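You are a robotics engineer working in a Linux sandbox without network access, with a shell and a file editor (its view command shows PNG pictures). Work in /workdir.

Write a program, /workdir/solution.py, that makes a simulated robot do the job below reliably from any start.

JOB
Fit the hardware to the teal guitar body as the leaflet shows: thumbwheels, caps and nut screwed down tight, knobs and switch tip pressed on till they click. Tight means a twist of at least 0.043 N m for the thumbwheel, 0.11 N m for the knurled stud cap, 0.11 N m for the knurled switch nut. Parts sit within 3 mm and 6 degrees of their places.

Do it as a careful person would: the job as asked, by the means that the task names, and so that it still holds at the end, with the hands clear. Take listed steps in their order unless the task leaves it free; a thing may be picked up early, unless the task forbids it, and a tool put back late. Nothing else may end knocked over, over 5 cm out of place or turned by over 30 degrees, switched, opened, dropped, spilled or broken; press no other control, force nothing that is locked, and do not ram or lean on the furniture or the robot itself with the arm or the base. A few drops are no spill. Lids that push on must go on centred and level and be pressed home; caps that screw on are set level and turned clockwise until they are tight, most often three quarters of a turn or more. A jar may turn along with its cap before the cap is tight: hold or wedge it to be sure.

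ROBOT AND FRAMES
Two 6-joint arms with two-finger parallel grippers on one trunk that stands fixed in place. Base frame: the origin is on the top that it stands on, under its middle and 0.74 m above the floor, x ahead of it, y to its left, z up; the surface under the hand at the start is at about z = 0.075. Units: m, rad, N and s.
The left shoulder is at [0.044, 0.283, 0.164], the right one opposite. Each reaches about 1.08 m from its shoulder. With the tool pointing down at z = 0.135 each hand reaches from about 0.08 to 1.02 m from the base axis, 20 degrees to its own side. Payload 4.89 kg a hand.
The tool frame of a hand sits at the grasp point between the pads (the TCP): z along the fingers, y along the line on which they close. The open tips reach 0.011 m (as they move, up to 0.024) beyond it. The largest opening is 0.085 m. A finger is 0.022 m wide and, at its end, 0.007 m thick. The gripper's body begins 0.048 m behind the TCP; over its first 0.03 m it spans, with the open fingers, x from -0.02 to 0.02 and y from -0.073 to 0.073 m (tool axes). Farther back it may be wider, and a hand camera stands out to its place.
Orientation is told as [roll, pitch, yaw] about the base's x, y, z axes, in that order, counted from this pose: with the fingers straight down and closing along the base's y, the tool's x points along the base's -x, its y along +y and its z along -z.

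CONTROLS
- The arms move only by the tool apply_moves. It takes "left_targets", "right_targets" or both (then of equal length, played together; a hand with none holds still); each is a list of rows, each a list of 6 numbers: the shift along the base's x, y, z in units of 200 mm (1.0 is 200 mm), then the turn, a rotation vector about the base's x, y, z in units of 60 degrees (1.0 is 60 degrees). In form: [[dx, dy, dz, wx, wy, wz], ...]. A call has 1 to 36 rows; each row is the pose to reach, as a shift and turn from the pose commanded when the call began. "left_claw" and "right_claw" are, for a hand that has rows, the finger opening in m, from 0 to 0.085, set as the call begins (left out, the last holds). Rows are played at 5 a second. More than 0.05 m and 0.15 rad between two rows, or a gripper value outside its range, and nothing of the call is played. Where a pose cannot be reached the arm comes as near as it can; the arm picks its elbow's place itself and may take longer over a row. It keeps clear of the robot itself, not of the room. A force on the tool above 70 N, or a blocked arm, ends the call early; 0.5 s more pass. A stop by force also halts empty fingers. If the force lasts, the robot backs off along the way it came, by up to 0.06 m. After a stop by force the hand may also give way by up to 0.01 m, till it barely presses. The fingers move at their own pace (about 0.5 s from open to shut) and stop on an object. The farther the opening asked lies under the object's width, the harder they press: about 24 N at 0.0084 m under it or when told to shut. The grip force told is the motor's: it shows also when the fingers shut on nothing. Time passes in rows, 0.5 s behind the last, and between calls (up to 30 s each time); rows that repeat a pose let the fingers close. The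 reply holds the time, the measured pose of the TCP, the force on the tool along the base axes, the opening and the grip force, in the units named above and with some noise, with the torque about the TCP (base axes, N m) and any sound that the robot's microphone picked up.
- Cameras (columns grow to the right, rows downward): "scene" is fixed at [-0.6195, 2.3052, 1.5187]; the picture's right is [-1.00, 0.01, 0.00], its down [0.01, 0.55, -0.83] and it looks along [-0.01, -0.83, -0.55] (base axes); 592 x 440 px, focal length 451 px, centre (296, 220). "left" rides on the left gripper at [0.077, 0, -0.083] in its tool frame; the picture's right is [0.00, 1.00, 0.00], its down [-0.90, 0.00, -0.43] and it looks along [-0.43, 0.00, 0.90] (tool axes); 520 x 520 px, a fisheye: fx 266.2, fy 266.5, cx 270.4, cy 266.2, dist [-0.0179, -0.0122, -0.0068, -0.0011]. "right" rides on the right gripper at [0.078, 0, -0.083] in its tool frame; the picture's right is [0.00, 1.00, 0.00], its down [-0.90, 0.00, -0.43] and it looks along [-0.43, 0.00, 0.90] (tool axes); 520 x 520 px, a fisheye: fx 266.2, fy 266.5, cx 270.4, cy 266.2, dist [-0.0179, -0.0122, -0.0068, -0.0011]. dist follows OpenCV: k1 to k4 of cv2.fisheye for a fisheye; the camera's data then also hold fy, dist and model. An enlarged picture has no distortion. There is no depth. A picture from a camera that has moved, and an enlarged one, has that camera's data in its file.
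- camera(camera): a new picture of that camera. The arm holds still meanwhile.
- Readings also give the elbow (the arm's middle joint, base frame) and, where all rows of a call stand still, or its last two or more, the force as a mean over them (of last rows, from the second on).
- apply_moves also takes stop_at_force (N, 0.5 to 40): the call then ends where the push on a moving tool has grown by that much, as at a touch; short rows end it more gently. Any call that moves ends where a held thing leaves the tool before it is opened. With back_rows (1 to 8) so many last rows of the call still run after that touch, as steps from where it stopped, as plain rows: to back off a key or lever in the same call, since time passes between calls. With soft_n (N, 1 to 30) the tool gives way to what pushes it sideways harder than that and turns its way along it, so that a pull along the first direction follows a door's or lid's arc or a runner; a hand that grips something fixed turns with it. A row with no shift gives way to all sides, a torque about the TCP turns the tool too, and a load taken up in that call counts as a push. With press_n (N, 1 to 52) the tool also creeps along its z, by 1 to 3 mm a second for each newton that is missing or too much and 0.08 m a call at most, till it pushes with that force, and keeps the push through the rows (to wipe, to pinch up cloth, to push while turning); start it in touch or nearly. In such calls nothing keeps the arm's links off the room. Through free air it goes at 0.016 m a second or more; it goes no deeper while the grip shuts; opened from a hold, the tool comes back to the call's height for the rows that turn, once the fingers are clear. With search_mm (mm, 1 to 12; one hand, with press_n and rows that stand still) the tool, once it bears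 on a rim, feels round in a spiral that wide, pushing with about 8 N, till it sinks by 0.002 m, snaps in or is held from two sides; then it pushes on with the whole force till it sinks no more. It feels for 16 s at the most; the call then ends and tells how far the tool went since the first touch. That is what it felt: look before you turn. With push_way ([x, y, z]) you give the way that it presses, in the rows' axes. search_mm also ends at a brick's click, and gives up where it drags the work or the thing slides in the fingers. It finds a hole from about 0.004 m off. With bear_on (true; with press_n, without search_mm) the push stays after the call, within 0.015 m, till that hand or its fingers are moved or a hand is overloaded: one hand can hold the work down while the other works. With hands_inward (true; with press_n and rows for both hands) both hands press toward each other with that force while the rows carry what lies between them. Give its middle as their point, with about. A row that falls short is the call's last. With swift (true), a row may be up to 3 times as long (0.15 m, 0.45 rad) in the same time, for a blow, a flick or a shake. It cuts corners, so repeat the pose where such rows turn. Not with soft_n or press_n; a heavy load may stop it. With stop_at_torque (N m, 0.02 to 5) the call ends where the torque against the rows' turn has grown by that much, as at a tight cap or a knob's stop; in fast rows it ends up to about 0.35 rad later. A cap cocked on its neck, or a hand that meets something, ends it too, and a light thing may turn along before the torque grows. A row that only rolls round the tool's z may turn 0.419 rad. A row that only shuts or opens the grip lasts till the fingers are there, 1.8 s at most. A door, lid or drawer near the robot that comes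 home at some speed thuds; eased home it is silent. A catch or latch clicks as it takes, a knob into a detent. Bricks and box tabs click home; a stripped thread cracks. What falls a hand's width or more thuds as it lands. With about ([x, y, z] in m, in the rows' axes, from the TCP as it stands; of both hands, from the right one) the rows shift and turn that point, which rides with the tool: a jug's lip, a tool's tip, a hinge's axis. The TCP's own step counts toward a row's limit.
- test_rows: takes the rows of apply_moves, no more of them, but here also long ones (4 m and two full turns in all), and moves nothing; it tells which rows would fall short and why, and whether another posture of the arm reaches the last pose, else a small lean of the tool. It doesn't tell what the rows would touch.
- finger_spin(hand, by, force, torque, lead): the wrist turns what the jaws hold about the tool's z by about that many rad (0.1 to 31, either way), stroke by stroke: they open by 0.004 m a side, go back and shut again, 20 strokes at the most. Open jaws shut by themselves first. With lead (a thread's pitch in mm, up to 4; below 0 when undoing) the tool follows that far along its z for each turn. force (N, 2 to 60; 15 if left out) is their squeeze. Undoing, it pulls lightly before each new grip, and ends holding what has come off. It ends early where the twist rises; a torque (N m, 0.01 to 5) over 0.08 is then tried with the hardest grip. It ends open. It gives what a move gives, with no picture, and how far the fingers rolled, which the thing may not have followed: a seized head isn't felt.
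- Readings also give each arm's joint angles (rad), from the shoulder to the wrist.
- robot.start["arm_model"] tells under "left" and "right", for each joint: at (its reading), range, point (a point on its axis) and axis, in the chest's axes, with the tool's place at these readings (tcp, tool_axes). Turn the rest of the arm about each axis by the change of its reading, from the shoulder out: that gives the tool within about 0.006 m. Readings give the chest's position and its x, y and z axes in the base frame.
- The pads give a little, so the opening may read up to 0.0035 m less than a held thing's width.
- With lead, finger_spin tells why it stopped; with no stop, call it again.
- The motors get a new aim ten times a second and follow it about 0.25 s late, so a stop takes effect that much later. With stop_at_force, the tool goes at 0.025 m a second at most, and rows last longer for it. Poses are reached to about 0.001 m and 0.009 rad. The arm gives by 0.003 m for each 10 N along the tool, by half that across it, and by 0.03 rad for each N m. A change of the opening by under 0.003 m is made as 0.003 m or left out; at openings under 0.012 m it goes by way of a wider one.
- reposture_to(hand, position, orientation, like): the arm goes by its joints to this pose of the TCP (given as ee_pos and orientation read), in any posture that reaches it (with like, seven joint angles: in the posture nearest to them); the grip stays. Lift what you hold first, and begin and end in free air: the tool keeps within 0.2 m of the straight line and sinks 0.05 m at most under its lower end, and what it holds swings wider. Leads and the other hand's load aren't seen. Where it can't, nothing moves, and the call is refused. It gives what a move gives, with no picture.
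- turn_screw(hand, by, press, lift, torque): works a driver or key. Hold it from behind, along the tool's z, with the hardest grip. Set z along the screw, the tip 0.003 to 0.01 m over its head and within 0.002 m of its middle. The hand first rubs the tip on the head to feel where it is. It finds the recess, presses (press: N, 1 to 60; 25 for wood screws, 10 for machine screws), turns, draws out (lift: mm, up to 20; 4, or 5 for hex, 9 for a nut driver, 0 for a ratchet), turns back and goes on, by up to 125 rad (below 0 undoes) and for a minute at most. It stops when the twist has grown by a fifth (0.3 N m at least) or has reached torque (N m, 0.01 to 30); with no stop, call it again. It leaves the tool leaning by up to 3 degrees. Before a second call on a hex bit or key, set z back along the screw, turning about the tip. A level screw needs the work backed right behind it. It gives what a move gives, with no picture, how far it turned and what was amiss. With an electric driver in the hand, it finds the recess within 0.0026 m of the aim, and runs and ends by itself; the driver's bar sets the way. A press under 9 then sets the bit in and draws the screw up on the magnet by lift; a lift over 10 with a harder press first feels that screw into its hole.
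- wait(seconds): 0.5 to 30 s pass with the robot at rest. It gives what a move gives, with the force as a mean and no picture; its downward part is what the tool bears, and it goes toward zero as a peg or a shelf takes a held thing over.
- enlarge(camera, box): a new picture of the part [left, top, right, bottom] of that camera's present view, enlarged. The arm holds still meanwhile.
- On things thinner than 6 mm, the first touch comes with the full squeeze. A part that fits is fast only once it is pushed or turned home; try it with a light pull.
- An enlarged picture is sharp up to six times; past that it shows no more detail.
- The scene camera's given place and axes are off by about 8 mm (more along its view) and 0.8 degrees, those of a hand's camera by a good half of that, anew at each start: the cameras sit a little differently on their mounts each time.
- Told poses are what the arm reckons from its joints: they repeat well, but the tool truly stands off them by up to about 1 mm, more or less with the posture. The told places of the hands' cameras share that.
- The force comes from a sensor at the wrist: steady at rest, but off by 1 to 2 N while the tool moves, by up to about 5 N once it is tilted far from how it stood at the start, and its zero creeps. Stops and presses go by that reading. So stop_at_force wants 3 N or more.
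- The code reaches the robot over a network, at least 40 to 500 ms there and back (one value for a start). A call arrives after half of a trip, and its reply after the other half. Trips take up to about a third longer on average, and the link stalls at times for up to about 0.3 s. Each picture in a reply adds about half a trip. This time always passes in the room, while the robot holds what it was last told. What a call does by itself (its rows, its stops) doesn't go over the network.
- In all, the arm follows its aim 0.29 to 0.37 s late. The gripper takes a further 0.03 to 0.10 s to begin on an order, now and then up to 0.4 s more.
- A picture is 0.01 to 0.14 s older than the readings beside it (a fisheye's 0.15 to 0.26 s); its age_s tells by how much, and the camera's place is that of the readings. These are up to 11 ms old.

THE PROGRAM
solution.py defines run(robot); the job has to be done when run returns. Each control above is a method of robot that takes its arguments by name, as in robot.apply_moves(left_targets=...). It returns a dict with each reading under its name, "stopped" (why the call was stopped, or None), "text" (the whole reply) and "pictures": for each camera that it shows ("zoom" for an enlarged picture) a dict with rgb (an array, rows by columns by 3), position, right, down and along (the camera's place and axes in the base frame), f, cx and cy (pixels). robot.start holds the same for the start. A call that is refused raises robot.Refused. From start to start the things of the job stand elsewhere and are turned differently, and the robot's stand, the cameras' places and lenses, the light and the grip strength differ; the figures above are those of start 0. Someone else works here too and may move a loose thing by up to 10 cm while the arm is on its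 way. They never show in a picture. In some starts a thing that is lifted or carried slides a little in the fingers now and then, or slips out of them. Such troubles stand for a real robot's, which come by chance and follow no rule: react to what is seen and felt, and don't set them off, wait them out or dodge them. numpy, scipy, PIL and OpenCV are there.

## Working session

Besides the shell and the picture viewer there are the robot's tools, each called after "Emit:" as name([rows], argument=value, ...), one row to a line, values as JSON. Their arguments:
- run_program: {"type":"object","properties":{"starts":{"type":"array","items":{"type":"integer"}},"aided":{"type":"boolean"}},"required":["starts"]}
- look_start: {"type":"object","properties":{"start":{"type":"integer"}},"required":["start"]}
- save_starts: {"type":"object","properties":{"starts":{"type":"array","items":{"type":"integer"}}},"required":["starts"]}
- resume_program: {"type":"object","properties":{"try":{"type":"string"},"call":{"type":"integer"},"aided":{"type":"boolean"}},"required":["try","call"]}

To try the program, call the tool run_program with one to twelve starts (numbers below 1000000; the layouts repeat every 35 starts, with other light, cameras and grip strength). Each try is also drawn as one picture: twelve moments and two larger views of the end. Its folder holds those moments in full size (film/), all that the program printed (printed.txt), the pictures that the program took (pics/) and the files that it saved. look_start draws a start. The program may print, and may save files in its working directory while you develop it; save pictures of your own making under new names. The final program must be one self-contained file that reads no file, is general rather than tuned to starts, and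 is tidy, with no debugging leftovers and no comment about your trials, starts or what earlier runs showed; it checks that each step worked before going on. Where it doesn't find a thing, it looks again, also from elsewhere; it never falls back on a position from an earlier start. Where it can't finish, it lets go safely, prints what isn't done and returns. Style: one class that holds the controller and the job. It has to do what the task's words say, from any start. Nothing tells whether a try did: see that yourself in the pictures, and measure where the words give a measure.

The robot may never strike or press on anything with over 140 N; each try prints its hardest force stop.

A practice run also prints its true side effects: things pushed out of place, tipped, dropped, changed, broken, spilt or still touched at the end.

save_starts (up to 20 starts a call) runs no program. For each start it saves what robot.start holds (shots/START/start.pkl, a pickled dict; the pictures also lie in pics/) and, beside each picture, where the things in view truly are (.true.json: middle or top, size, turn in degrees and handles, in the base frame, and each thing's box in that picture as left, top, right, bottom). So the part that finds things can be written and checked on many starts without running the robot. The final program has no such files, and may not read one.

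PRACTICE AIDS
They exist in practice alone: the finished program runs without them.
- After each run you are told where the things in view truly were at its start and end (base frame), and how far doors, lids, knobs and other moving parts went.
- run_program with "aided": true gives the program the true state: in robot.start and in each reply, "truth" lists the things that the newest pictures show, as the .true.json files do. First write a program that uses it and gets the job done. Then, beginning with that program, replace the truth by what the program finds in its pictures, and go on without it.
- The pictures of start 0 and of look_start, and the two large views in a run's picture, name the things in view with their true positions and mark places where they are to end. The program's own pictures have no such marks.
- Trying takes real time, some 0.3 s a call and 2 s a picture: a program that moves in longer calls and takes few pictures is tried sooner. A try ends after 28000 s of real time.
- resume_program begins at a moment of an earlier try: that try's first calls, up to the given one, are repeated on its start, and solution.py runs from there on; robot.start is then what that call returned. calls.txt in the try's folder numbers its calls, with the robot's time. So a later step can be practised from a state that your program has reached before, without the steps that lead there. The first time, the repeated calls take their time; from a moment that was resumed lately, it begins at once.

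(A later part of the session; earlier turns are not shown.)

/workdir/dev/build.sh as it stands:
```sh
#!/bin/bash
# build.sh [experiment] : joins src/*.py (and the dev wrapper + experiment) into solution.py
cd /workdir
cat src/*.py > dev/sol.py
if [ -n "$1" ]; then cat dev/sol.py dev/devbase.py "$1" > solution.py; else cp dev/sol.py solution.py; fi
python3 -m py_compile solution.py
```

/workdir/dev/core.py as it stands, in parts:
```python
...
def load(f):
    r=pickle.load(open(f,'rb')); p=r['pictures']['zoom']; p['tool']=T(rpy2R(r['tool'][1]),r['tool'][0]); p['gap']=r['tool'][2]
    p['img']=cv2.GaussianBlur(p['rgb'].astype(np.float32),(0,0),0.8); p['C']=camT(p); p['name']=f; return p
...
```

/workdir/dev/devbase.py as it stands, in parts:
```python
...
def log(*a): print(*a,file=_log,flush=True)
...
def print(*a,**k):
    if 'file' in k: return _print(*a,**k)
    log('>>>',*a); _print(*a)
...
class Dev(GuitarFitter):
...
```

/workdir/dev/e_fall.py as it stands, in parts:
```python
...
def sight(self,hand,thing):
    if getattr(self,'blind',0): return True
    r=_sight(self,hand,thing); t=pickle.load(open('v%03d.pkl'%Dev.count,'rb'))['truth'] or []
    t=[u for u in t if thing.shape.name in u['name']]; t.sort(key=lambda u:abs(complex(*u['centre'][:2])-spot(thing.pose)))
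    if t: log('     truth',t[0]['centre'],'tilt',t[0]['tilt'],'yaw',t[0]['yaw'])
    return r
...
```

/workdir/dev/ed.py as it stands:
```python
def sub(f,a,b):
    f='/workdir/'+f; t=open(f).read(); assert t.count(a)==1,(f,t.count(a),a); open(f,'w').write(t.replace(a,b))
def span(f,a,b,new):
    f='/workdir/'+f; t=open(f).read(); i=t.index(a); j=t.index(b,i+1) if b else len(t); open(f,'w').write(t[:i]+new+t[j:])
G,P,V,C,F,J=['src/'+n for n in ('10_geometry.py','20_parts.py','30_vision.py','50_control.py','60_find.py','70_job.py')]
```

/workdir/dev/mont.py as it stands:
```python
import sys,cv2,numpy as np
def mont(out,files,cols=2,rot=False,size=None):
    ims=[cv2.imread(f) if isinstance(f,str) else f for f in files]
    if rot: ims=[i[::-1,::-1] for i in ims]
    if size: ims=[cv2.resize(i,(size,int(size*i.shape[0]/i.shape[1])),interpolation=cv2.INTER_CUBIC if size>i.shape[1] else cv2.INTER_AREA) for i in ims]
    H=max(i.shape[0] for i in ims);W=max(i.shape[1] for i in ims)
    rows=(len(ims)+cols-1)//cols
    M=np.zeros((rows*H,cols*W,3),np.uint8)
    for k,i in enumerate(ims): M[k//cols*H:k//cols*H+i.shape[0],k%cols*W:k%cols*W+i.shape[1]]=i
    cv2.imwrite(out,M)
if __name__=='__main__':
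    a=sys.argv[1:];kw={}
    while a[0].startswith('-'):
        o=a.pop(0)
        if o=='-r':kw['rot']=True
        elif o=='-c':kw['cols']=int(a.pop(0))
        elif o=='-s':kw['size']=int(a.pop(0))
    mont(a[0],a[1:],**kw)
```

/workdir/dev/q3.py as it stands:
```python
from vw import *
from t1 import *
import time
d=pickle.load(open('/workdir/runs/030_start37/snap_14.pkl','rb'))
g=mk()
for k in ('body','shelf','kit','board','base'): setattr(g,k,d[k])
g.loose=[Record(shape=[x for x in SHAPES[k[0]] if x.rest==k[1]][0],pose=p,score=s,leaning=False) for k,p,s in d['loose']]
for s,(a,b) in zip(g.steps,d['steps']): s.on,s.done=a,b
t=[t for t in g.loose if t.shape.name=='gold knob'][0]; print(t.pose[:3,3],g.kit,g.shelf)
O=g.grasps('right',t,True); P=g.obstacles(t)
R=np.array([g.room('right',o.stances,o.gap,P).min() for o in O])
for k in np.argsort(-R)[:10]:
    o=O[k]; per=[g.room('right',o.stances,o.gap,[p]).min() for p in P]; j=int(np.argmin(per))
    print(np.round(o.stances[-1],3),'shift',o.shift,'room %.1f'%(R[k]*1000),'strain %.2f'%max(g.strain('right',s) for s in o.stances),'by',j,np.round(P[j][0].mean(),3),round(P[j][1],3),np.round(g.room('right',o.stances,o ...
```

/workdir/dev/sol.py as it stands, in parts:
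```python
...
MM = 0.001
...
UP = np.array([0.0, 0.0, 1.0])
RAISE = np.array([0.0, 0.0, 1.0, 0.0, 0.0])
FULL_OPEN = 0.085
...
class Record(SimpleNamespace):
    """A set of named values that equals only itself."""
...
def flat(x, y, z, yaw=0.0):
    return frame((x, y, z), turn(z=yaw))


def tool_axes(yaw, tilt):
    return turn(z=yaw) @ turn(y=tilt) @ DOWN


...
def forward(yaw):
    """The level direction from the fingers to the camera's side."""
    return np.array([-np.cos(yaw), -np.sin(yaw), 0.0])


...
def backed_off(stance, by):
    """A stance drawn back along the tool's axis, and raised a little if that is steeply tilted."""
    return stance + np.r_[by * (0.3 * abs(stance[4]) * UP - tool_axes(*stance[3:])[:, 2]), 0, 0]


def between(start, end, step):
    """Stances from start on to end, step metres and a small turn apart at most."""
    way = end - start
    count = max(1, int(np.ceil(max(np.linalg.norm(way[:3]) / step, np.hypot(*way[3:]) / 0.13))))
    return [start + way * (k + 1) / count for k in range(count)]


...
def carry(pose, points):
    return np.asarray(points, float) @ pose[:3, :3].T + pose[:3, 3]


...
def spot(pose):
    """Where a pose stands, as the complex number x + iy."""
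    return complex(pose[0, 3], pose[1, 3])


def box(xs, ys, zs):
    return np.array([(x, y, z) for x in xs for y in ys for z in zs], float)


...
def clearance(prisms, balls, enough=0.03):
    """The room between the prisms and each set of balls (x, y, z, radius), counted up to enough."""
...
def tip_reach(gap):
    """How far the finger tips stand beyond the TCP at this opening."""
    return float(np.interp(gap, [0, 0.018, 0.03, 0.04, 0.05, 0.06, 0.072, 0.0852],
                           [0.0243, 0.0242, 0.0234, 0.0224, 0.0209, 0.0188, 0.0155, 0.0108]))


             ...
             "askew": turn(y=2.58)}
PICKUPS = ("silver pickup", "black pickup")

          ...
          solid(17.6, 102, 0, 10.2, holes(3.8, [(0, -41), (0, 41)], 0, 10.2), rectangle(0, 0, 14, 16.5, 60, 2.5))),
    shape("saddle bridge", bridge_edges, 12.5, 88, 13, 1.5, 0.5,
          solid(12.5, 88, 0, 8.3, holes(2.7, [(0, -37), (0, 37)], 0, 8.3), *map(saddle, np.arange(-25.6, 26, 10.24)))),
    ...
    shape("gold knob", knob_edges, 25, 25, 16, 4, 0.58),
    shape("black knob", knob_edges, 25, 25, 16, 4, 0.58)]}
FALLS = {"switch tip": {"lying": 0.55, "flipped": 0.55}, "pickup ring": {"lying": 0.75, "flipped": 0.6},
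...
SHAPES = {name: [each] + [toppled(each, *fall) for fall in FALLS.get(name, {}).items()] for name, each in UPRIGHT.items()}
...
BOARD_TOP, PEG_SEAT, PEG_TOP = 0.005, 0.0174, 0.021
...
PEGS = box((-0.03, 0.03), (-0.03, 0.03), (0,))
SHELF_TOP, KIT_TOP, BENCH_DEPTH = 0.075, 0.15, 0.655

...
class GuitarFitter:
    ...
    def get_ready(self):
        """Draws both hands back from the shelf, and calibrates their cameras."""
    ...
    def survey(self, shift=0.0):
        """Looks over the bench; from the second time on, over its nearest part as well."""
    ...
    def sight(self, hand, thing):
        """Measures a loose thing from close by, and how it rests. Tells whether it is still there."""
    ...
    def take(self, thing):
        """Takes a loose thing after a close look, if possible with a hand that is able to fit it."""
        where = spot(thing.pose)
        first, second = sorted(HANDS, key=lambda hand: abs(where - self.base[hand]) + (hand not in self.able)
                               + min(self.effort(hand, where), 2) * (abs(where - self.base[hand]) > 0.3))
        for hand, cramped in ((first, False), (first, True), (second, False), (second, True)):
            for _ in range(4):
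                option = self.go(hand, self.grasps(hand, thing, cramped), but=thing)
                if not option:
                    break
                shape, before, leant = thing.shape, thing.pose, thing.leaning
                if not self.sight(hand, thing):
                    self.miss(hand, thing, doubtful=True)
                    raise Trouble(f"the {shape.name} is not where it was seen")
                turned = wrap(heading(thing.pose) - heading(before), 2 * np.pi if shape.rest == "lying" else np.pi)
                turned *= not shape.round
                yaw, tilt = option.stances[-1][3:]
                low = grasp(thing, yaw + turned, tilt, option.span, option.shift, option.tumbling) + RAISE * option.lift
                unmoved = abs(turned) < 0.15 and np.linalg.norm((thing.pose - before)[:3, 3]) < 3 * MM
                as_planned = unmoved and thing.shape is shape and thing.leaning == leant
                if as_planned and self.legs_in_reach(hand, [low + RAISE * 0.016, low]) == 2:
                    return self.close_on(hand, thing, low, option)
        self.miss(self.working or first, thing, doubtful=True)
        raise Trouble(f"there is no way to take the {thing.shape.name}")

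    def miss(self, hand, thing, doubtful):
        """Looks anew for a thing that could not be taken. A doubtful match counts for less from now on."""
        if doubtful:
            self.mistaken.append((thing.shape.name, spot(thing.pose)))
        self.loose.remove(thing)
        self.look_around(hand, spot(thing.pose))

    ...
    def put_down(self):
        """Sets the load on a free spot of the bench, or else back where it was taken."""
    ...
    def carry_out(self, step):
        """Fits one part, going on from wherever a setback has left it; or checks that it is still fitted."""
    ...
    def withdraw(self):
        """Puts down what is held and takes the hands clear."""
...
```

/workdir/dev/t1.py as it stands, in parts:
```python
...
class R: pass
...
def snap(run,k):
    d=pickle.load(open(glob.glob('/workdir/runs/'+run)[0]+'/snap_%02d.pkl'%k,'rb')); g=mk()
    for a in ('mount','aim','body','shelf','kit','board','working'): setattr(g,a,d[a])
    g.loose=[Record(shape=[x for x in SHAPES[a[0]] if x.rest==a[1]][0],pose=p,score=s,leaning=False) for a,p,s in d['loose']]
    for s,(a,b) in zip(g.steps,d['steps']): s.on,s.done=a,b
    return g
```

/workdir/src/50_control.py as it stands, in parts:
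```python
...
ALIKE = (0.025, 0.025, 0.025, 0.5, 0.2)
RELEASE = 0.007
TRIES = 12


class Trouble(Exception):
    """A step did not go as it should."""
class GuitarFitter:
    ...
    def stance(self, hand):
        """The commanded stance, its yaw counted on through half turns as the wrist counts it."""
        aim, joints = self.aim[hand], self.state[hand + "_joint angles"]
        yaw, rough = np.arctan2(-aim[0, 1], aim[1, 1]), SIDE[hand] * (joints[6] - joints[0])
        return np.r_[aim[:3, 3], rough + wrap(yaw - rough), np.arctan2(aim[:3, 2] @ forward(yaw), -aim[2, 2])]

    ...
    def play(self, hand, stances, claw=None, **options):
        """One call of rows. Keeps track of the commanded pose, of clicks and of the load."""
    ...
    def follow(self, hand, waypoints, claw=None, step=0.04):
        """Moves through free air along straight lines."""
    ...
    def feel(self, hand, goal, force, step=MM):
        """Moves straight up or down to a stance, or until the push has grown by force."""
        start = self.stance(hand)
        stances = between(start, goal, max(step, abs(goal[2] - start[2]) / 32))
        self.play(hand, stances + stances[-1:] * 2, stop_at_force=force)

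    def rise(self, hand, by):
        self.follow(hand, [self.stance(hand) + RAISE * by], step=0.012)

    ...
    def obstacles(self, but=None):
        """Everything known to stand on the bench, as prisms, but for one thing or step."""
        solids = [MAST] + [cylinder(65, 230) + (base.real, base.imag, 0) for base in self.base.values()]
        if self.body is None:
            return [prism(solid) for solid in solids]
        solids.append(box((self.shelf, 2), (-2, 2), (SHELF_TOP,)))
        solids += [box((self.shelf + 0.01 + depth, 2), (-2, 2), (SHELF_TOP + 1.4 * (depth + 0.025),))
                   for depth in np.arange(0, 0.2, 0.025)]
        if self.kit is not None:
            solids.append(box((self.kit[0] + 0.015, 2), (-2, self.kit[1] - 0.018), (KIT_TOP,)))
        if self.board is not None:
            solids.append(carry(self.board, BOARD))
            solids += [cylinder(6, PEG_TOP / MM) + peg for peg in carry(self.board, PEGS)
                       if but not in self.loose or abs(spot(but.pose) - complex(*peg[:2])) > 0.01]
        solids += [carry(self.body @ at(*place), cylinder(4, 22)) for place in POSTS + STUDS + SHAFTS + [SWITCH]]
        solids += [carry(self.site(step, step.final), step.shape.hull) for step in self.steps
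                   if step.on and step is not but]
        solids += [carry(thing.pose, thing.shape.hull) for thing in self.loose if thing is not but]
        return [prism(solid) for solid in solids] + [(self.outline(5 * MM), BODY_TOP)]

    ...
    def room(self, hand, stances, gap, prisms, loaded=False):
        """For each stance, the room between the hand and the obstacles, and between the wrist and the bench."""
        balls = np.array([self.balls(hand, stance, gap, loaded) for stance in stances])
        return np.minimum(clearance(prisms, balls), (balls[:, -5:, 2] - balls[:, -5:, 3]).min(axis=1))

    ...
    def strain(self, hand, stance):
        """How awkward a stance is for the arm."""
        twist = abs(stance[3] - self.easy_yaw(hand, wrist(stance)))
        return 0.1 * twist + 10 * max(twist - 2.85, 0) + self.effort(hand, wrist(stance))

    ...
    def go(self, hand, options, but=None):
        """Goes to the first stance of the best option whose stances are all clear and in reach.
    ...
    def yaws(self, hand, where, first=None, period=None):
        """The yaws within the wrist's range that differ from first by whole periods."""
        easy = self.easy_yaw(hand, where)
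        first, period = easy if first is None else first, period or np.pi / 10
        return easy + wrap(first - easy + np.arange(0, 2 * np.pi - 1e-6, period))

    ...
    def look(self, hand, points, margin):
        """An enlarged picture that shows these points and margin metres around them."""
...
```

```bash
cd /workdir/dev && cat > c2.py <<'E'
from vw import *
from t1 import snap
g=snap('030_start37',14)
for name,rest,r in (('gold knob','upright',.0125),('stud cap','upright',.008),('switch tip','lying',.006)):
  for gapw in (.015,.008,.002):
    sh=[s for s in SHAPES[name] if s.rest==rest][0]; x,y=.626-r-gapw,-.395+r+gapw
    t=Record(shape=sh,pose=flat(x,y,0,0),score=1,leaning=False); g.loose=[t]; P=g.obstacles(t); o=[]
    for tilt in (0,.15,.3,.45,.6,.75,.9,1.05,-.3,-.45,-.6):
        best=(-1,)
        for yaw in g.yaws('right',complex(x,y),None,np.pi/36):
            lean=np.sign(tilt+1e-6); c=np.array([x,y,sh.height])-forward(yaw)*lean*r*.3
            low=np.r_[c-tool_axes(yaw,tilt)@(-lean*.011,0,tip_reach(0)),yaw,tilt]
            if g.strain('right',low)<1.2: best=max(best,(g.room('right',[low,low+RAISE*.016,backed_off(low,.06)],0,P).min(),yaw))
        o.append('%.2f:%.1f@%.2f'%(tilt,best[0]*1000,best[1]))
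    print(name,gapw,' '.join(o))
E
time python3 c2.py
```

```text
gold knob 0.015 0.00:-2.0@-1.55 0.15:0.0@2.38 0.30:0.0@2.82 0.45:0.0@2.82 0.60:0.0@2.21 0.75:0.0@2.03 0.90:0.0@1.94 1.05:0.1@2.12 -0.30:0.0@-0.33 -0.45:0.0@-0.24 -0.60:0.0@-0.94
gold knob 0.008 0.00:-8.7@-1.56 0.15:-1.8@1.58 0.30:0.0@2.63 0.45:0.0@2.80 0.60:0.0@2.19 0.75:0.0@2.02 0.90:0.0@1.84 1.05:0.0@2.02 -0.30:0.0@-0.51 -0.45:0.0@-0.34 -0.60:0.0@-0.95
gold knob 0.002 0.00:-14.3@-1.57 0.15:-7.5@1.57 0.30:0.0@2.36 0.45:0.0@2.71 0.60:0.0@2.18 0.75:0.0@2.01 0.90:0.0@1.84 1.05:0.0@2.01 -0.30:0.0@-0.78 -0.45:0.0@-0.43 -0.60:0.0@-0.96
stud cap 0.015 0.00:-6.0@-1.55 0.15:-1.5@1.59 0.30:0.0@2.63 0.45:0.0@2.81 0.60:0.0@2.11 0.75:0.0@1.94 0.90:0.0@1.85 1.05:0.0@2.02 -0.30:0.0@-0.51 -0.45:0.0@-0.33 -0.60:0.0@-1.03
stud cap 0.008 0.00:-12.8@-1.57 0.15:-8.4@1.58 0.30:0.0@2.45 0.45:0.0@2.71 0.60:0.0@2.10 0.75:0.0@1.93 0.90:0.0@1.75 1.05:0.0@2.01 -0.30:0.0@-0.69 -0.45:0.0@-0.43 -0.60:0.0@-1.04
stud cap 0.002 0.00:-18.6@-1.57 0.15:-14.3@1.57 0.30:0.0@2.18 0.45:0.0@2.53 0.60:0.0@2.09 0.75:0.0@1.92 0.90:-1.7@1.74 1.05:0.0@1.92 -0.30:0.0@-0.96 -0.45:0.0@-0.61 -0.60:0.0@-1.05
switch tip 0.015 0.00:-7.7@-1.56 0.15:-4.4@1.58 0.30:0.0@2.54 0.45:0.0@2.81 0.60:0.0@2.11 0.75:0.0@1.93 0.90:0.0@1.85 1.05:0.0@2.02 -0.30:0.0@-0.60 -0.45:0.0@-0.34 -0.60:0.0@-1.03
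switch tip 0.008 0.00:-14.6@-1.57 0.15:-11.3@1.57 0.30:0.0@2.27 0.45:0.0@2.62 0.60:0.0@2.10 0.75:0.0@1.92 0.90:0.0@1.75 1.05:0.0@1.92 -0.30:0.0@-0.87 -0.45:0.0@-0.52 -0.60:0.0@-1.04
switch tip 0.002 0.00:-20.5@-1.58 0.15:-17.3@1.56 0.30:0.0@2.00 0.45:0.0@2.52 0.60:0.0@2.09 0.75:0.0@1.91 0.90:-4.1@1.74 1.05:0.0@1.91 -0.30:0.0@-1.14 -0.45:0.0@-0.62 -0.60:0.0@-1.05
real	0m25.966s
user	0m26.065s
sys	0m0.043s
```

```bash
cd /workdir/dev && cat > p3.py <<'E'
from ed import *
sub(J,'''        self.miss(self.working or first, thing, doubtful=True)
        raise Trouble(f"there is no way to take the {thing.shape.name}")
''','''        dragged = thing.pose[2, 3] < PEG_SEAT and (self.drag_clear(first, thing) or self.drag_clear(second, thing))
        self.miss(self.working or first, thing, doubtful=not dragged)
        raise Trouble(f"there is no room for the fingers round the {thing.shape.name}")

    def drags(self, hand, thing):
        """The ways to put the tip of one opened finger on a thing's top and draw it toward open ground."""
        shape, ground, where = thing.shape, thing.pose[2, 3], spot(thing.pose)
        walls = [wall for wall in self.obstacles(thing) if wall[1] > ground + MM]
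        ways = np.exp(1j * np.pi * np.arange(32) / 16)
        paths = where + ways[:, None] * np.linspace(0.2, 1, 5) * DRAG
        room = clearance(walls, np.dstack([paths.real, paths.imag, 0 * paths.real, 0 * paths.real]).reshape(-1, 1, 4), 0.1)
        way = ways[np.sqrt(room).reshape(paths.shape).sum(axis=1).argmax()]
        way = np.array([way.real, way.imag, 0, 0, 0])
        for yaw in self.yaws(hand, where, None, np.pi / 24):
            for tilt, side, off in box((0, 0.15, -0.15, 0.3, -0.3), (-1, 1), (0, 0.25 * min(shape.width, shape.length))):
                tip = tool_axes(yaw, tilt) @ (-np.sign(tilt) * 6 * MM, side * (FULL_OPEN / 2 + 3.5 * MM), tip_reach(FULL_OPEN))
                low = np.r_[thing.pose[:3, 3] + UP * shape.height - tip, yaw, tilt] + way * off
                yield Record(stances=[low + RAISE * 0.05, low, low + way * DRAG], gap=FULL_OPEN, cost=abs(tilt) + 20 * off)

    def drag_clear(self, hand, thing):
        """Drags a thing out of a corner. Tells whether it got to that."""
        before, option = thing.pose, self.go(hand, list(self.drags(hand, thing)), but=thing)
        if not option or not self.sight(hand, thing) or abs(spot(thing.pose) - spot(before)) > 4 * MM:
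            return False
        _, low, end = np.array(option.stances) + np.r_[(thing.pose - before)[:2, 3], 0, 0, 0]
        self.follow(hand, [low + RAISE * 0.012])
        self.feel(hand, low - RAISE * 4 * MM, 3.5)
        start = self.stance(hand)
        self.play(hand, between(start, start + end - low, 2 * MM), press_n=4, push_way=[0, 0, -1])
        self.rise(hand, 0.04)
        return True
''')
sub(C,'RELEASE = 0.007\n','RELEASE = 0.007\nDRAG = 0.045\n')
E
python3 p3.py && ./build.sh && cat > c2.py <<'E'
from vw import *
from t1 import snap
g=snap('030_start37',14)
for name,rest,r in (('gold knob','upright',.0125),('stud cap','upright',.008),('switch tip','lying',.006)):
  for gx,gy in ((.0155,.0195),(.015,.015),(.008,.008),(.002,.03),(.03,.002)):
    sh=[s for s in SHAPES[name] if s.rest==rest][0]; x,y=.626-r-gx,-.395+r+gy
    t=Record(shape=sh,pose=flat(x,y,0,0),score=1,leaning=False); g.loose=[t]; P=g.obstacles(t)
    O=list(g.drags('right',t)); R=np.array([g.room('right',o.stances,o.gap,P).min() if g.strain('right',o.stances[1])<1.2 else -1 for o in O]); o=O[R.argmax()]
    print(name,gx,gy,'room %.1f'%(R.max()*1000),'n>2.5',(R>.0025).sum(),np.round(o.stances[1],2),'cost %.2f'%o.cost,np.round((o.stances[2]-o.stances[1])[:2]*1000))
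E
time python3 c2.py
```

```text
gold knob 0.0155 0.0195 room 6.3 n>2.5 11 [ 0.6  -0.32  0.03 -0.01 -0.3 ] cost 0.30 [-45.   0.]
gold knob 0.015 0.015 room 2.9 n>2.5 2 [ 0.6  -0.32  0.03 -0.02 -0.3 ] cost 0.42 [-44.   9.]
gold knob 0.008 0.008 room 0.0 n>2.5 0 [ 0.61 -0.33  0.03 -0.16  0.  ] cost 0.00 [-42.  17.]
gold knob 0.002 0.03 room 0.0 n>2.5 0 [ 0.62 -0.31  0.03 -0.12  0.  ] cost 0.00 [-42. -17.]
gold knob 0.03 0.002 room 0.0 n>2.5 0 [ 0.59 -0.34  0.03 -0.18  0.  ] cost 0.00 [-37.  25.]
stud cap 0.0155 0.0195 room 2.5 n>2.5 0 [ 0.6  -0.32  0.02 -0.02 -0.3 ] cost 0.38 [-44.   9.]
stud cap 0.015 0.015 room 0.0 n>2.5 0 [ 0.61 -0.33  0.02 -0.16  0.  ] cost 0.00 [-44.   9.]
stud cap 0.008 0.008 room 0.0 n>2.5 0 [ 0.62 -0.33  0.02 -0.17 -0.15] cost 0.15 [-42.  17.]
stud cap 0.002 0.03 room 0.0 n>2.5 0 [ 0.63 -0.31  0.02 -0.13 -0.15] cost 0.15 [-44.  -9.]
stud cap 0.03 0.002 room 0.0 n>2.5 0 [ 0.6  -0.34  0.02 -0.19  0.  ] cost 0.00 [-32.  32.]
switch tip 0.0155 0.0195 room 0.2 n>2.5 0 [ 0.61 -0.32  0.02 -0.02 -0.3 ] cost 0.35 [-44.   9.]
switch tip 0.015 0.015 room 0.0 n>2.5 0 [ 0.61 -0.33  0.02 -0.16  0.  ] cost 0.05 [-42.  17.]
switch tip 0.008 0.008 room 0.0 n>2.5 0 [ 0.62 -0.34  0.02 -0.17 -0.15] cost 0.15 [-37.  25.]
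switch tip 0.002 0.03 room 0.0 n>2.5 0 [ 0.63 -0.31  0.02 -0.13 -0.15] cost 0.20 [-44.  -9.]
switch tip 0.03 0.002 room 0.0 n>2.5 0 [ 0.6  -0.34  0.02 -0.19  0.  ] cost 0.00 [-32.  32.]
real	0m52.310s
user	0m52.404s
sys	0m0.052s
```

```bash
cd /workdir/dev && python3 - <<'E'
import json,glob,pickle,re
seen=set()
for f in sorted(glob.glob('/workdir/shots/*/pics/*.true.json')):
    d=json.load(open(f)); d=d if isinstance(d,list) else d.get('things',d)
    for t in d:
        if t['centre'][1]<-.37 and not re.search('knob|cap|tip|wheel|nut|plate',t['name']) and f.split('/')[3] in('9','13') and (f.split('/')[3],t['name'],str(t['centre'])) not in seen:
            seen.add((f.split('/')[3],t['name'],str(t['centre']))); print(f.split('/')[3],t['name'],t['centre'],t['size'])
for f in sorted(glob.glob('/workdir/runs/0[23]*/snap_0[02].pkl')):
    d=pickle.load(open(f,'rb'))
    if d['kit'] is not None: print(f[14:26],(d['kit']-d['body'][:2,3]).round(4),round(d['shelf']-d['body'][0,3],4),end=' | ')
E
```

```text
9 guard rail [0.589, -0.46, 0.074] [0.008, 0.105, 0.14]
9 guard rail [0.541, -0.46, 0.074] [0.008, 0.105, 0.14]
021_start15/ [-0.1794 -0.4448] 0.1771 | 021_start15/ [-0.1798 -0.4446] 0.1767 | 021_start16/ [-0.1635 -0.4449] 0.177 | 021_start16/ [-0.162  -0.4454] 0.1785 | 021_start5/s [-0.1658 -0.4451] 0.1761 | 021_start5/s [-0.1643 -0.4449] 0.1776 | 021_start7/s [-0.1643 -0.445 ] 0.176 | 021_start7/s [-0.1635 -0.4447] 0.1768 | 023_start5/s [-0.1656 -0.4441] 0.1762 | 024_start10/ [-0.1663 -0.4451] 0.176 | 024_start10/ [-0.1648 -0.4444] 0.1776 | 024_start11/ [-0.1613 -0.4449] 0.1769 | 024_start11/ [-0.1614 -0.4456] 0.1768 | 024_start6/s [-0.1654 -0.4452] 0.1771 | 024_start6/s [-0.1653 -0.4444] 0.1772 | 024_start9/s [-0.164 -0.445] 0.177 | 024_start9/s [-0.1625 -0.4445] 0.1785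 | 026_start12/ [-0.1641 -0.445 ] 0.177 | 026_start12/ [-0.1636 -0.4444] 0.1774 | 026_start13/ [-0.1796 -0.4452] 0.176 | 026_start17/ [-0.1631 -0.4451] 0.1771 | 026_start17/ [-0.1635 -0.4453] 0.1767 | 026_start18/ [-0.164 -0.445] 0.176 | 026_start18/ [-0.1632 -0.4452] 0.1768 | 028_start12/ [-0.1641 -0.445 ] 0.176 | 028_start17/ [-0.163 -0.445] 0.177 | 028_start6/s [-0.1658 -0.4452] 0.1771 | 028_start9/s [-0.1639 -0.445 ] 0.177 | 029_start12/ [-0.1641 -0.4449] 0.1769 | 029_start17/ [-0.1628 -0.4452] 0.1771 | 029_start6/s [-0.1659 -0.4451] 0.1761 | 029_start9/s [-0.1639 -0.445 ] 0.177 | 030_start13/ [-0.1794 -0.4454] 0.1763 | 030_start13/ [-0.1793 -0.4439] 0.1764 | 030_start19/ [-0.1642 -0.4451] 0.176 | 030_start19/ [-0.1632 -0.4455] 0.177 | 030_start37/ [-0.1639 -0.445 ] 0.176 | 030_start37/ [-0.1626 -0.445 ] 0.1773 | 030_start9/s [-0.164 -0.445] 0.176 | 030_start9/s [-0.163  -0.4445] 0.177 | 
```

```bash
cd /workdir/dev && cat > p4.py <<'E'
from ed import *
sub(C,'''            solids.append(box((self.kit[0] + 0.015, 2), (-2, self.kit[1] - 0.018), (KIT_TOP,)))
''','''            solids += [box((self.kit[0] + 0.015, 2), (-2, self.kit[1] - inset), (top,)) for inset, top in KIT_TIERS]
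''')
sub(P,'''SHELF_TOP, KIT_TOP, BENCH_DEPTH = 0.075, 0.15, 0.655''','''SHELF_TOP, BENCH_DEPTH = 0.075, 0.655
KIT_TIERS = ((0.014, 0.025), (0.024, 0.15))''')
span(J,'''        for yaw in self.yaws(hand, where, None, np.pi / 24):''','''    def drag_clear''','''        for yaw in self.yaws(hand, where, None, np.pi / 24):
            for tilt, side, off in box((0, 0.15, -0.15, 0.3, -0.3, 0.45, -0.45), (-1, 1), (0, 0.2 * shape.width)):
                tip = (-np.sign(tilt) * 6 * MM, side * (FULL_OPEN / 2 + 4 * MM + off), tip_reach(FULL_OPEN))
                low = np.r_[thing.pose[:3, 3] + UP * shape.height - tool_axes(yaw, tilt) @ tip, yaw, tilt] + way * off
                yield Record(stances=[low + RAISE * 0.05, low, low + way * DRAG], gap=FULL_OPEN, cost=abs(tilt) + 30 * off)

''')
E
python3 p4.py && ./build.sh && time python3 c2.py;  python3 q3.py | head -4
```

```text
gold knob 0.0155 0.0195 room 11.5 n>2.5 24 [ 0.6  -0.31  0.03 -0.01 -0.3 ] cost 0.45 [-45.   0.]
gold knob 0.015 0.015 room 11.5 n>2.5 18 [ 0.59 -0.32  0.03  0.11 -0.3 ] cost 0.45 [-44.   9.]
gold knob 0.008 0.008 room 5.8 n>2.5 3 [ 0.6  -0.32  0.03  0.1  -0.3 ] cost 0.45 [-42.  17.]
gold knob 0.002 0.03 room 4.2 n>2.5 4 [ 0.6  -0.3   0.03  0.27 -0.3 ] cost 0.45 [-44.  -9.]
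gold knob 0.03 0.002 room 2.8 n>2.5 2 [ 0.58 -0.33  0.03 -0.05 -0.3 ] cost 0.45 [-37.  25.]
stud cap 0.0155 0.0195 room 7.5 n>2.5 5 [ 0.6  -0.32  0.02  0.11 -0.3 ] cost 0.40 [-44.   9.]
stud cap 0.015 0.015 room 5.7 n>2.5 3 [ 0.6  -0.32  0.02  0.1  -0.3 ] cost 0.40 [-42.  17.]
stud cap 0.008 0.008 room 0.0 n>2.5 0 [ 0.62 -0.33  0.02 -0.17 -0.15] cost 0.15 [-37.  25.]
stud cap 0.002 0.03 room 0.0 n>2.5 0 [ 0.63 -0.31  0.02 -0.13 -0.15] cost 0.15 [-44.  -9.]
stud cap 0.03 0.002 room 0.0 n>2.5 0 [ 0.6  -0.34  0.02 -0.19  0.  ] cost 0.00 [-32.  32.]
switch tip 0.0155 0.0195 room 3.9 n>2.5 4 [ 0.6  -0.32  0.02  0.11 -0.3 ] cost 0.36 [-44.   9.]
switch tip 0.015 0.015 room 3.5 n>2.5 1 [ 0.61 -0.32  0.02 -0.03 -0.3 ] cost 0.36 [-42.  17.]
switch tip 0.008 0.008 room 0.0 n>2.5 0 [ 0.62 -0.34  0.02 -0.17 -0.15] cost 0.15 [-37.  25.]
switch tip 0.002 0.03 room 0.0 n>2.5 0 [ 0.63 -0.31  0.02 -0.13 -0.15] cost 0.21 [-45.   0.]
switch tip 0.03 0.002 room 0.0 n>2.5 0 [ 0.6  -0.34  0.02 -0.19  0.  ] cost 0.00 [-32.  32.]
[ 0.6  -0.36  0.  ] [ 0.29 -0.38] 0.6258661091554492
[ 0.59 -0.35  0.03  2.18  1.05] shift -0.0035 room 1.3 strain 0.19 by 3 (1.313+0j) 0.075 [30.   3.4  1.3]
[ 0.59 -0.35  0.03  2.18  1.05] shift -0.0035 room 1.1 strain 0.19 by 3 (1.313+0j) 0.075 [30.   3.4  1.1]
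[ 0.59 -0.35  0.03  2.18  1.05] shift 0.0 room 0.6 strain 0.19 by 3 (1.313+0j) 0.075 [30.   1.1  0.6]
real	1m13.176s
user	1m13.240s
sys	0m0.076s
```

```bash
cd /workdir && cat > dev/e_drag.py <<'E'
_sight=Dev.sight
def tr(g,thing):
    t=pickle.load(open('v%03d.pkl'%Dev.count,'rb'))['truth'] or []
    t=[u for u in t if all(w in u['name'] for w in thing.shape.name.split())]; t.sort(key=lambda u:abs(complex(*u['centre'][:2])-spot(thing.pose)))
    if t: log('     truth',t[0]['name'],t[0]['centre'],'tilt',t[0]['tilt'],'yaw',t[0]['yaw'])
def sight(self,hand,thing):
    r=_sight(self,hand,thing); tr(self,thing); return r
Dev.sight=sight
class Late(Exception): pass
_go=Dev.go
def go(self,*a,**k):
    if self.state['time']>self.cap: raise Late()
    return _go(self,*a,**k)
Dev.go=go; Dev.cap=400
def run(robot):
    g=Dev(robot); g.get_ready(); g.survey()
    try:
        for name in ('stud cap','switch tip','saddle bridge','black knob','silver pickup'):
            T=[t for t in g.loose if t.shape.name==name]
            if not T: continue
            t=T[0]; h='left' if t.pose[1,3]>g.body[1,3] else 'right'; g.cap=g.state['time']+200
            log('DRAG',name,g.drag_clear(h,t)); g.look(h,carry(t.pose,t.shape.hull),.06); tr(g,t)
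        g.survey()
        for k in (13,14,12):
            g.cap=g.state['time']+300
            try: g.carry_out(g.steps[k])
            except (Trouble,LookupError,Late) as e:
                log('FAILED',repr(e)); g.cap=1e9; g.load and g.put_down()
    except Exception: log(traceback.format_exc())
    g.cap=1e9; g.withdraw()
E
dev/build.sh dev/e_drag.py
```

```text
(no output)
```

Emit:
run_program(starts=[37,13], aided=true)

```text
start 37: the program ran to its end; ended at 887 s after 422 calls; force stops 0; side effects: none; picture: runs/031_start37/film.png
truly, at the start (base frame, m): black pickup middle [0.421, 0.377, 0.013], turned -53.0 degrees; pickup ring middle [0.461, 0.476, 0.004], turned 130.0 degrees; silver pickup middle [0.546, 0.373, 0.013], turned -84.0 degrees; pickup ring middle [0.219, 0.248, 0.004], turned 167.0 degrees; saddle bridge middle [0.226, 0.086, 0.007], turned 175.0 degrees; tailpiece middle [0.306, 0.436, 0.008], turned -155.0 degrees; round switch plate middle [0.513, -0.226, 0.018], turned -101.0 degrees; thumbwheel middle [0.572, -0.237, 0.02], turned -101.0 degrees; knurled stud cap middle [0.242, -0.179, 0.006], turned 130.0 degrees; thumbwheel middle [0.56, -0.296, 0.02], turned -101.0 degrees; knurled stud cap middle [0.427, -0.32, 0.006], turned 103.0 degrees; knurled switch nut middle [0.502, -0.285, 0.02], turned -101.0 degrees; switch tip middle [0.172, -0.115, 0.005], turned -52.0 degrees; gold control knob middle [0.26, -0.409, 0.008], turned 50.0 degrees; gold control knob middle [0.598, -0.363, 0.008], turned -99.0 degrees; black control knob middle [0.246, -0.068, 0.008], turned -178.0 degrees
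truly, at the end (base frame, m): black pickup middle [0.421, 0.377, 0.013], turned -53.0 degrees; pickup ring middle [0.461, 0.476, 0.004], turned 130.0 degrees; silver pickup middle [0.536, 0.337, 0.013], turned -84.0 degrees; pickup ring middle [0.219, 0.248, 0.004], turned 167.0 degrees; saddle bridge middle [0.182, 0.077, 0.007], turned 175.0 degrees; tailpiece middle [0.306, 0.436, 0.008], turned -155.0 degrees; round switch plate middle [0.513, -0.226, 0.018], turned -101.0 degrees; thumbwheel middle [0.572, -0.237, 0.02], turned -101.0 degrees; knurled stud cap middle [0.242, -0.179, 0.006], turned 130.0 degrees; thumbwheel middle [0.56, -0.296, 0.02], turned -101.0 degrees; knurled stud cap middle [0.394, -0.33, 0.006], turned 103.0 degrees; knurled switch nut middle [0.502, -0.285, 0.02], turned -101.0 degrees; switch tip middle [0.379, -0.229, 0.008], turned 6.0 degrees; gold control knob middle [0.36, 0.079, 0.053], turned 2.0 degrees; gold control knob middle [0.332, 0.127, 0.053], turned 8.0 degrees; black control knob middle [0.246, -0.068, 0.008], turned -178.0 degrees
Trying again: the switch tip does not stay upright.

start 13: the program ran to its end; ended at 546 s after 318 calls; force stops 0; side effects: none; picture: runs/031_start13/film.png
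truly, at the start (base frame, m): black pickup middle [0.435, 0.294, 0.013], turned 32.0 degrees; pickup ring middle [0.129, 0.08, 0.004], turned -24.0 degrees; silver pickup middle [0.423, 0.419, 0.013], turned -45.0 degrees; pickup ring middle [0.306, 0.401, 0.004], turned 9.0 degrees; saddle bridge middle [0.293, 0.263, 0.007], turned -104.0 degrees; tailpiece middle [0.213, 0.367, 0.008], turned -161.0 degrees; round switch plate middle [0.346, -0.268, 0.018], turned -94.0 degrees; thumbwheel middle [0.406, -0.272, 0.02], turned -94.0 degrees; thumbwheel middle [0.402, -0.332, 0.02], turned -94.0 degrees; knurled stud cap middle [0.375, -0.39, 0.006], turned 53.0 degrees; knurled switch nut middle [0.342, -0.328, 0.02], turned -94.0 degrees; switch tip middle [0.463, -0.271, 0.005], turned 126.0 degrees; gold control knob middle [0.177, -0.338, 0.008], turned 92.0 degrees; gold control knob middle [0.228, -0.312, 0.008], turned 99.0 degrees; black control knob middle [0.141, -0.136, 0.008], turned -160.0 degrees; black control knob middle [0.171, -0.262, 0.008], turned 170.0 degrees
truly, at the end (base frame, m): black pickup middle [0.435, 0.294, 0.013], turned 32.0 degrees; pickup ring middle [0.129, 0.08, 0.004], turned -24.0 degrees; silver pickup middle [0.423, 0.463, 0.013], turned -45.0 degrees; pickup ring middle [0.306, 0.401, 0.004], turned 9.0 degrees; saddle bridge middle [0.326, 0.294, 0.007], turned -104.0 degrees; tailpiece middle [0.213, 0.367, 0.008], turned -161.0 degrees; round switch plate middle [0.346, -0.268, 0.018], turned -94.0 degrees; thumbwheel middle [0.406, -0.272, 0.02], turned -94.0 degrees; thumbwheel middle [0.402, -0.332, 0.02], turned -94.0 degrees; knurled stud cap middle [0.341, -0.403, 0.006], turned 53.0 degrees; knurled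 switch nut middle [0.342, -0.328, 0.02], turned -94.0 degrees; switch tip middle [0.432, -0.14, 0.063], turned 166.0 degrees; gold control knob middle [0.232, 0.078, 0.053], turned 154.0 degrees; gold control knob middle [0.26, 0.03, 0.053], turned 154.0 degrees; black control knob middle [0.097, -0.145, 0.008], turned -160.0 degrees; black control knob middle [0.171, -0.262, 0.008], turned 170.0 degrees
```

```bash
cd /workdir; grep -E "DRAG|truth|sight|press_n|go |STEP|shut|>>>|put_down|FAILED|leant" runs/031_start37/log.txt | cut -c1-215 | head -110
```

```text
  go right [ 383.4 -291.3   22.9] y0.04 t0.00 gap 85 room 27.8 tests 1 cpu 2.6 
  sight v17 stud cap upright True [ 427.9 -320.2    0. ] r[0. 0. 0.] d [1.1 0.4] q ['0.97']
     truth knurled stud cap [0.427, -0.32, 0.006] tilt 0 yaw 103.0
    {'press_n': 4, 'push_way': [0, 0, -1]} goal [ 384.5 -290.9   23.1] c70 t111 [ 384.9 -290.7   20.6] [-0.004, -0.002, 0.037] F [1.2, 0.5, 2.8] Tz 0.05 gap 86.3 g0 | 
DRAG stud cap True
     truth knurled stud cap [0.394, -0.33, 0.006] tilt 0 yaw 103.0
  go right [  90.3 -104.4   20.9] y0.93 t0.00 gap 85 room 18.8 tests 1 cpu 0.9 
  sight v19 switch tip lying True [ 172.2 -115.1    0. ] r[   0.     0.  -143.1] d [ 2.9 -0.3] q ['0.39', '1.00', '0.45']
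     truth switch tip [0.172, -0.115, 0.005] tilt 90 yaw -52.0
    {'press_n': 4, 'push_way': [0, 0, -1]} goal [  93.2 -104.7   21. ] c79 t132 [  93.1 -104.7   11.4] [0.003, 0.004, 0.937] F [0.1, 0.4, -0.1] Tz 0.01 gap 85.3 g0 | 
DRAG switch tip True
     truth switch tip [0.157, -0.121, 0.005] tilt 90 yaw -159.0
  go left [145.5  47.3  23.9] y-0.88 t0.00 gap 85 room 30.0 tests 2 cpu 1.1 
  sight v21 saddle bridge upright True [225.7  86.    0. ] r[  0.    0.  174.9] d [0.4 0.2] q ['0.99']
     truth saddle bridge [0.226, 0.086, 0.007] tilt 0 yaw 175.0
    {'press_n': 4, 'push_way': [0, 0, -1]} goal [145.8  47.5  23.4] c91 t160 [146.5  47.6  23.4] [0.007, -0.002, -0.875] F [2.2, -0.5, 3.1] Tz -0.06 gap 85.3 g0 | 
DRAG saddle bridge True
     truth saddle bridge [0.182, 0.077, 0.007] tilt 0 yaw 175.0
  go right [ 296.  -221.4   26.9] y0.27 t0.00 gap 85 room 22.9 tests 2 cpu 1.1 
  sight v23 black knob upright True [ 351.3 -283.     0. ] r[0. 0. 0.] d [1.1 0.4] q ['0.92']
     truth black control knob [0.246, -0.068, 0.008] tilt 0 yaw -178.0
    {'press_n': 4, 'push_way': [0, 0, -1]} goal [ 297.1 -221.1   26.8] c103 t187 [ 297.7 -221.7   26.2] [-0.012, -0.009, 0.274] F [1.7, -0.7, 5.1] Tz 0.07 gap 85.3 g1 | 
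DRAG black knob True
     truth black control knob [0.246, -0.068, 0.008] tilt 0 yaw -178.0
  go left [527.7 374.3  35.9] y0.18 t0.00 gap 85 room 29.6 tests 2 cpu 2.3 
  sight v25 silver pickup upright True [545.3 373.1   0. ] r[ 0.   0.  96.2] d [0.6 0.5] q ['1.00']
     truth silver pickup [0.546, 0.373, 0.013] tilt 0 yaw -84.0
    {'press_n': 4, 'push_way': [0, 0, -1]} goal [528.2 374.7  35.2] c115 t214 [527.9 375.1  32.5] [-0.01, 0.004, 0.183] F [1.7, 1.3, 3.5] Tz 0.01 gap 86.1 g0 | 
DRAG silver pickup True
     truth silver pickup [0.536, 0.337, 0.013] tilt 0 yaw -84.0
== STEP 13 gold knob call 168 t281
  go right [ 259.9 -400.6   28.9] y1.57 t0.75 gap 37 room 2.6 tests 1 cpu 1.0 
  sight v39 gold knob upright True [ 260.7 -408.7    0. ] r[0. 0. 0.] d [0.8 0.4] q ['0.89']
     truth gold control knob [0.26, -0.409, 0.008] tilt 0 yaw 50.0
     shut goal [ 260.7 -400.2   28.9] c177 t327 [ 259.6 -400.    28. ] [0.014, 0.757, 1.578] F [0.7, -1.8, 0.8] Tz -0.11 gap 24.4 g26 | 
  put_down
  go right [ 413.5 -254.    28.1] y0.00 t0.76 gap 32 room 22.8 tests 1 cpu 1.1 
  go right [ 405.  -254.    27.7] y0.00 t0.00 gap 37 room 30.0 tests 1 cpu 0.8 
  sight v41 gold knob upright True [ 404.7 -253.9    0. ] r[  0.    0.  -89.9] d [-0.3  0.1] q ['0.99']
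     truth gold control knob [0.404, -0.254, 0.008] tilt 0 yaw -44.0
     shut goal [ 404.7 -253.9   27.7] c195 t363 [ 403.6 -254.4   27.4] [0.012, 0.009, 0.007] F [0.3, -0.4, 0.2] Tz 0.01 gap 23.9 g26 | 
  go right [359.2  79.2  74.4] y0.80 t0.01 gap 32 room 11.1 tests 1 cpu 0.1 
    {'press_n': 28, 'search_mm': 3, 'push_way': [0, 0, -1]} goal [359.3  79.4  83.6] c206 t383 [359.8  79.7  69.6] [0.007, 0.002, 0.805] F [-0.7, -0.1, 1.3] Tz 0.03 gap 23.9 g26 | the right tool went since the first
  go right [360.1  80.1  86.5] y0.80 t0.00 gap 32 room 12.1 tests 1 cpu 0.1 
     shut goal [360.1  80.1 100.5] c212 t393 [360.4  80.1 100.7] [0.002, 0.002, 0.799] F [0.0, -0.2, 0.2] Tz -0.02 gap 0.0 g21 | 
== STEP 14 gold knob call 214 t400
  go right NONE tests 0 cpu 1.9 
  go right NONE tests 0 cpu 21.1 
  go left NONE tests 1 cpu 0.6 
  go left [ 589.8 -356.2   29.8] y-0.70 t-0.60 gap 32 room 2.6 tests 1 cpu 6.6 
  sight v45 gold knob upright True [ 598.1 -363.1    0. ] r[0. 0. 0.] d [ 0.5 -0.4] q ['0.93']
     truth gold control knob [0.598, -0.363, 0.008] tilt 0 yaw -99.0
     shut goal [ 590.4 -356.6   29.8] c227 t456 [ 589.7 -357.2   28.4] [0.004, -0.599, -0.701] F [-0.6, -0.9, 2.8] Tz 0.06 gap 24.8 g26 | 
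  put_down
  go left [ 501.2 -343.5   28.5] y-1.22 t-0.60 gap 32 room 17.3 tests 1 cpu 2.3 
  go right [ 504.9 -351.    29.1] y-1.54 t-0.15 gap 37 room 6.3 tests 2 cpu 2.0 
  sight v47 gold knob upright True [ 504.  -353.6    0. ] r[   0.    0. -160.] d [-1.   0.3] q ['0.88']
     truth gold control knob [0.504, -0.353, 0.008] tilt 0 yaw -129.0
     shut goal [ 503.9 -350.7   29.1] c250 t506 [ 504.2 -350.8   28.4] [0.005, -0.148, -1.536] F [0.3, -0.2, 0.7] Tz 0.0 gap 24.4 g26 | 
  go right [330.  125.5  75.3] y0.89 t-0.15 gap 32 room 10.7 tests 1 cpu 0.1 
    {'press_n': 28, 'search_mm': 3, 'push_way': [0, 0, -1]} goal [329.9 125.5  73.3] c261 t532 [330.3 124.5  73.2] [0.017, -0.164, 0.89] F [-0.1, 0.5, 1.0] Tz 0.0 gap 24.4 g26 | the right tool went since the first t
  go right [332.  128.   86.5] y0.89 t0.00 gap 32 room 12.1 tests 1 cpu 0.1 
     shut goal [332.  128.  100.5] c267 t542 [331.8 127.8 100.9] [0.002, -0.002, 0.892] F [-0.5, -0.6, 0.3] Tz 0.02 gap 0.0 g20 | 
== STEP 12 switch tip call 269 t549
  go right [ 156.9 -120.2   24.9] y1.92 t0.00 gap 22 room 30.0 tests 1 cpu 0.2 
  sight v51 switch tip lying True [ 156.6 -120.7    0. ] r[   0.     0.  -158.4] d [-0.4 -0.4] q ['0.69', '1.00', '0.64']
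     truth switch tip [0.157, -0.121, 0.005] tilt 90 yaw -159.0
  go right [ 156.6 -120.7   24.9] y1.95 t0.00 gap 22 room 30.0 tests 1 cpu 0.1 
  sight v52 switch tip lying True [ 156.6 -120.7    0. ] r[   0.     0.  -158.3] d [-0.  0.] q ['0.75', '1.00', '0.69']
     truth switch tip [0.157, -0.121, 0.005] tilt 90 yaw -159.0
     shut goal [ 156.6 -120.7   24.9] c281 t567 [ 156.5 -120.7   25.2] [0.0, 0.002, 1.944] F [0.0, -0.5, 1.0] Tz 0.01 gap 9.7 g26 | 
  put_down
  go right [ 286.7 -151.1   22.3] y2.99 t1.05 gap 17 room 11.8 tests 1 cpu 6.8 
  go right [ 305.  -153.9   24.9] y-0.15 t0.00 gap 22 room 17.9 tests 1 cpu 0.9 
  sight v54 switch tip lying True [ 304.4 -153.3    0. ] r[ 0.   0.  81.7] d [-0.6  0.7] q ['0.71', '0.97', '0.71']
     truth switch tip [0.304, -0.153, 0.005] tilt 90 yaw 82.0
     shut goal [ 304.4 -153.3   24.9] c299 t608 [ 304.2 -153.5   24.8] [0.0, 0.007, -0.141] F [-0.4, -0.5, 0.4] Tz 0.01 gap 9.7 g26 | 
  put_down
  go right [ 286.7 -151.1   22.3] y2.99 t1.05 gap 17 room 11.8 tests 1 cpu 7.3 
  go right [ 305.  -153.9   24.9] y-0.16 t0.00 gap 22 room 17.8 tests 1 cpu 0.9 
  sight v56 switch tip lying True [ 304.5 -154.     0. ] r[ 0.   0.  81.9] d [-0.5 -0.1] q ['0.70', '0.97', '0.67']
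     truth switch tip [0.304, -0.154, 0.005] tilt 90 yaw 82.0
     shut goal [ 304.5 -154.    24.9] c317 t647 [ 304.2 -153.9   25.4] [-0.004, -0.002, -0.139] F [-0.3, -0.2, 0.2] Tz 0.01 gap 9.7 g26 | 
  put_down
  go right [ 286.8 -150.8   22.3] y2.97 t1.05 gap 17 room 11.8 tests 1 cpu 7.4 
  go right [ 305.  -153.9   24.9] y-0.17 t0.00 gap 22 room 17.8 tests 1 cpu 1.0 
  sight v58 switch tip lying True [ 303.7 -153.5    0. ] r[ 0.   0.  81.8] d [-1.3  0.4] q ['0.71', '0.97', '0.65']
     truth switch tip [0.304, -0.154, 0.005] tilt 90 yaw 82.0
     shut goal [ 303.7 -153.5   24.9] c335 t686 [ 303.  -153.6   25.5] [-0.005, 0.0, -0.142] F [0.3, -0.8, 0.3] Tz 0.0 gap 9.7 g26 | 
  put_down
  go right [ 286.8 -150.8   22.3] y2.97 t1.05 gap 17 room 11.8 tests 1 cpu 8.4 
  go right [ 305.  -153.9   24.9] y-0.17 t0.00 gap 22 room 17.8 tests 1 cpu 1.0 
  sight v60 switch tip lying True [ 303.8 -153.7    0. ] r[ 0.   0.  81.8] d [-1.2  0.2] q ['0.75', '0.99', '0.65']
     truth switch tip [0.304, -0.154, 0.005] tilt 90 yaw 82.0
     shut goal [ 303.8 -153.7   24.9] c353 t727 [ 303.2 -154.2   25.2] [-0.007, 0.002, -0.145] F [-0.7, -0.3, 0.9] Tz 0.01 gap 9.7 g26 | 
  put_down
  go right [ 286.7 -151.2   22.3] y2.99 t1.05 gap 17 room 11.8 tests 1 cpu 8.3 
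  go right [ 305.  -153.9   24.9] y-0.15 t0.00 gap 22 room 17.9 tests 1 cpu 1.0 
  sight v62 switch tip lying True [ 304.7 -153.8    0. ] r[ 0.   0.  81.8] d [-0.3  0.2] q ['0.68', '0.97', '0.65']
     truth switch tip [0.304, -0.154, 0.005] tilt 90 yaw 81.0
     shut goal [ 304.7 -153.8   24.9] c371 t767 [ 304.7 -153.6   25.2] [-0.005, 0.002, -0.145] F [-0.8, 0.2, 0.0] Tz 0.02 gap 9.7 g26 | 
  put_down
  go right [ 286.8 -150.7   22.3] y2.97 t1.05 gap 17 room 11.8 tests 1 cpu 8.2 
>>> Trying again: the switch tip does not stay upright.
  go right [ 305.  -153.9   24.9] y-0.17 t0.00 gap 22 room 17.7 tests 1 cpu 0.9 
  sight v64 switch tip lying True [ 304.2 -154.1    0. ] r[ 0.   0.  81.6] d [-0.8 -0.1] q ['0.69', '1.00', '0.63']
     truth switch tip [0.304, -0.154, 0.005] tilt 90 yaw 82.0
     shut goal [ 304.2 -154.1   24.9] c389 t807 [ 303.9 -154.8   24.5] [-0.004, 0.0, -0.149] F [-1.2, -0.1, 0.1] Tz 0.01 gap 10.1 g26 | 
  put_down
  go right [ 344.2 -190.8   22.3] y-0.70 t1.05 gap 17 room 10.5 tests 1 cpu 7.8 
```

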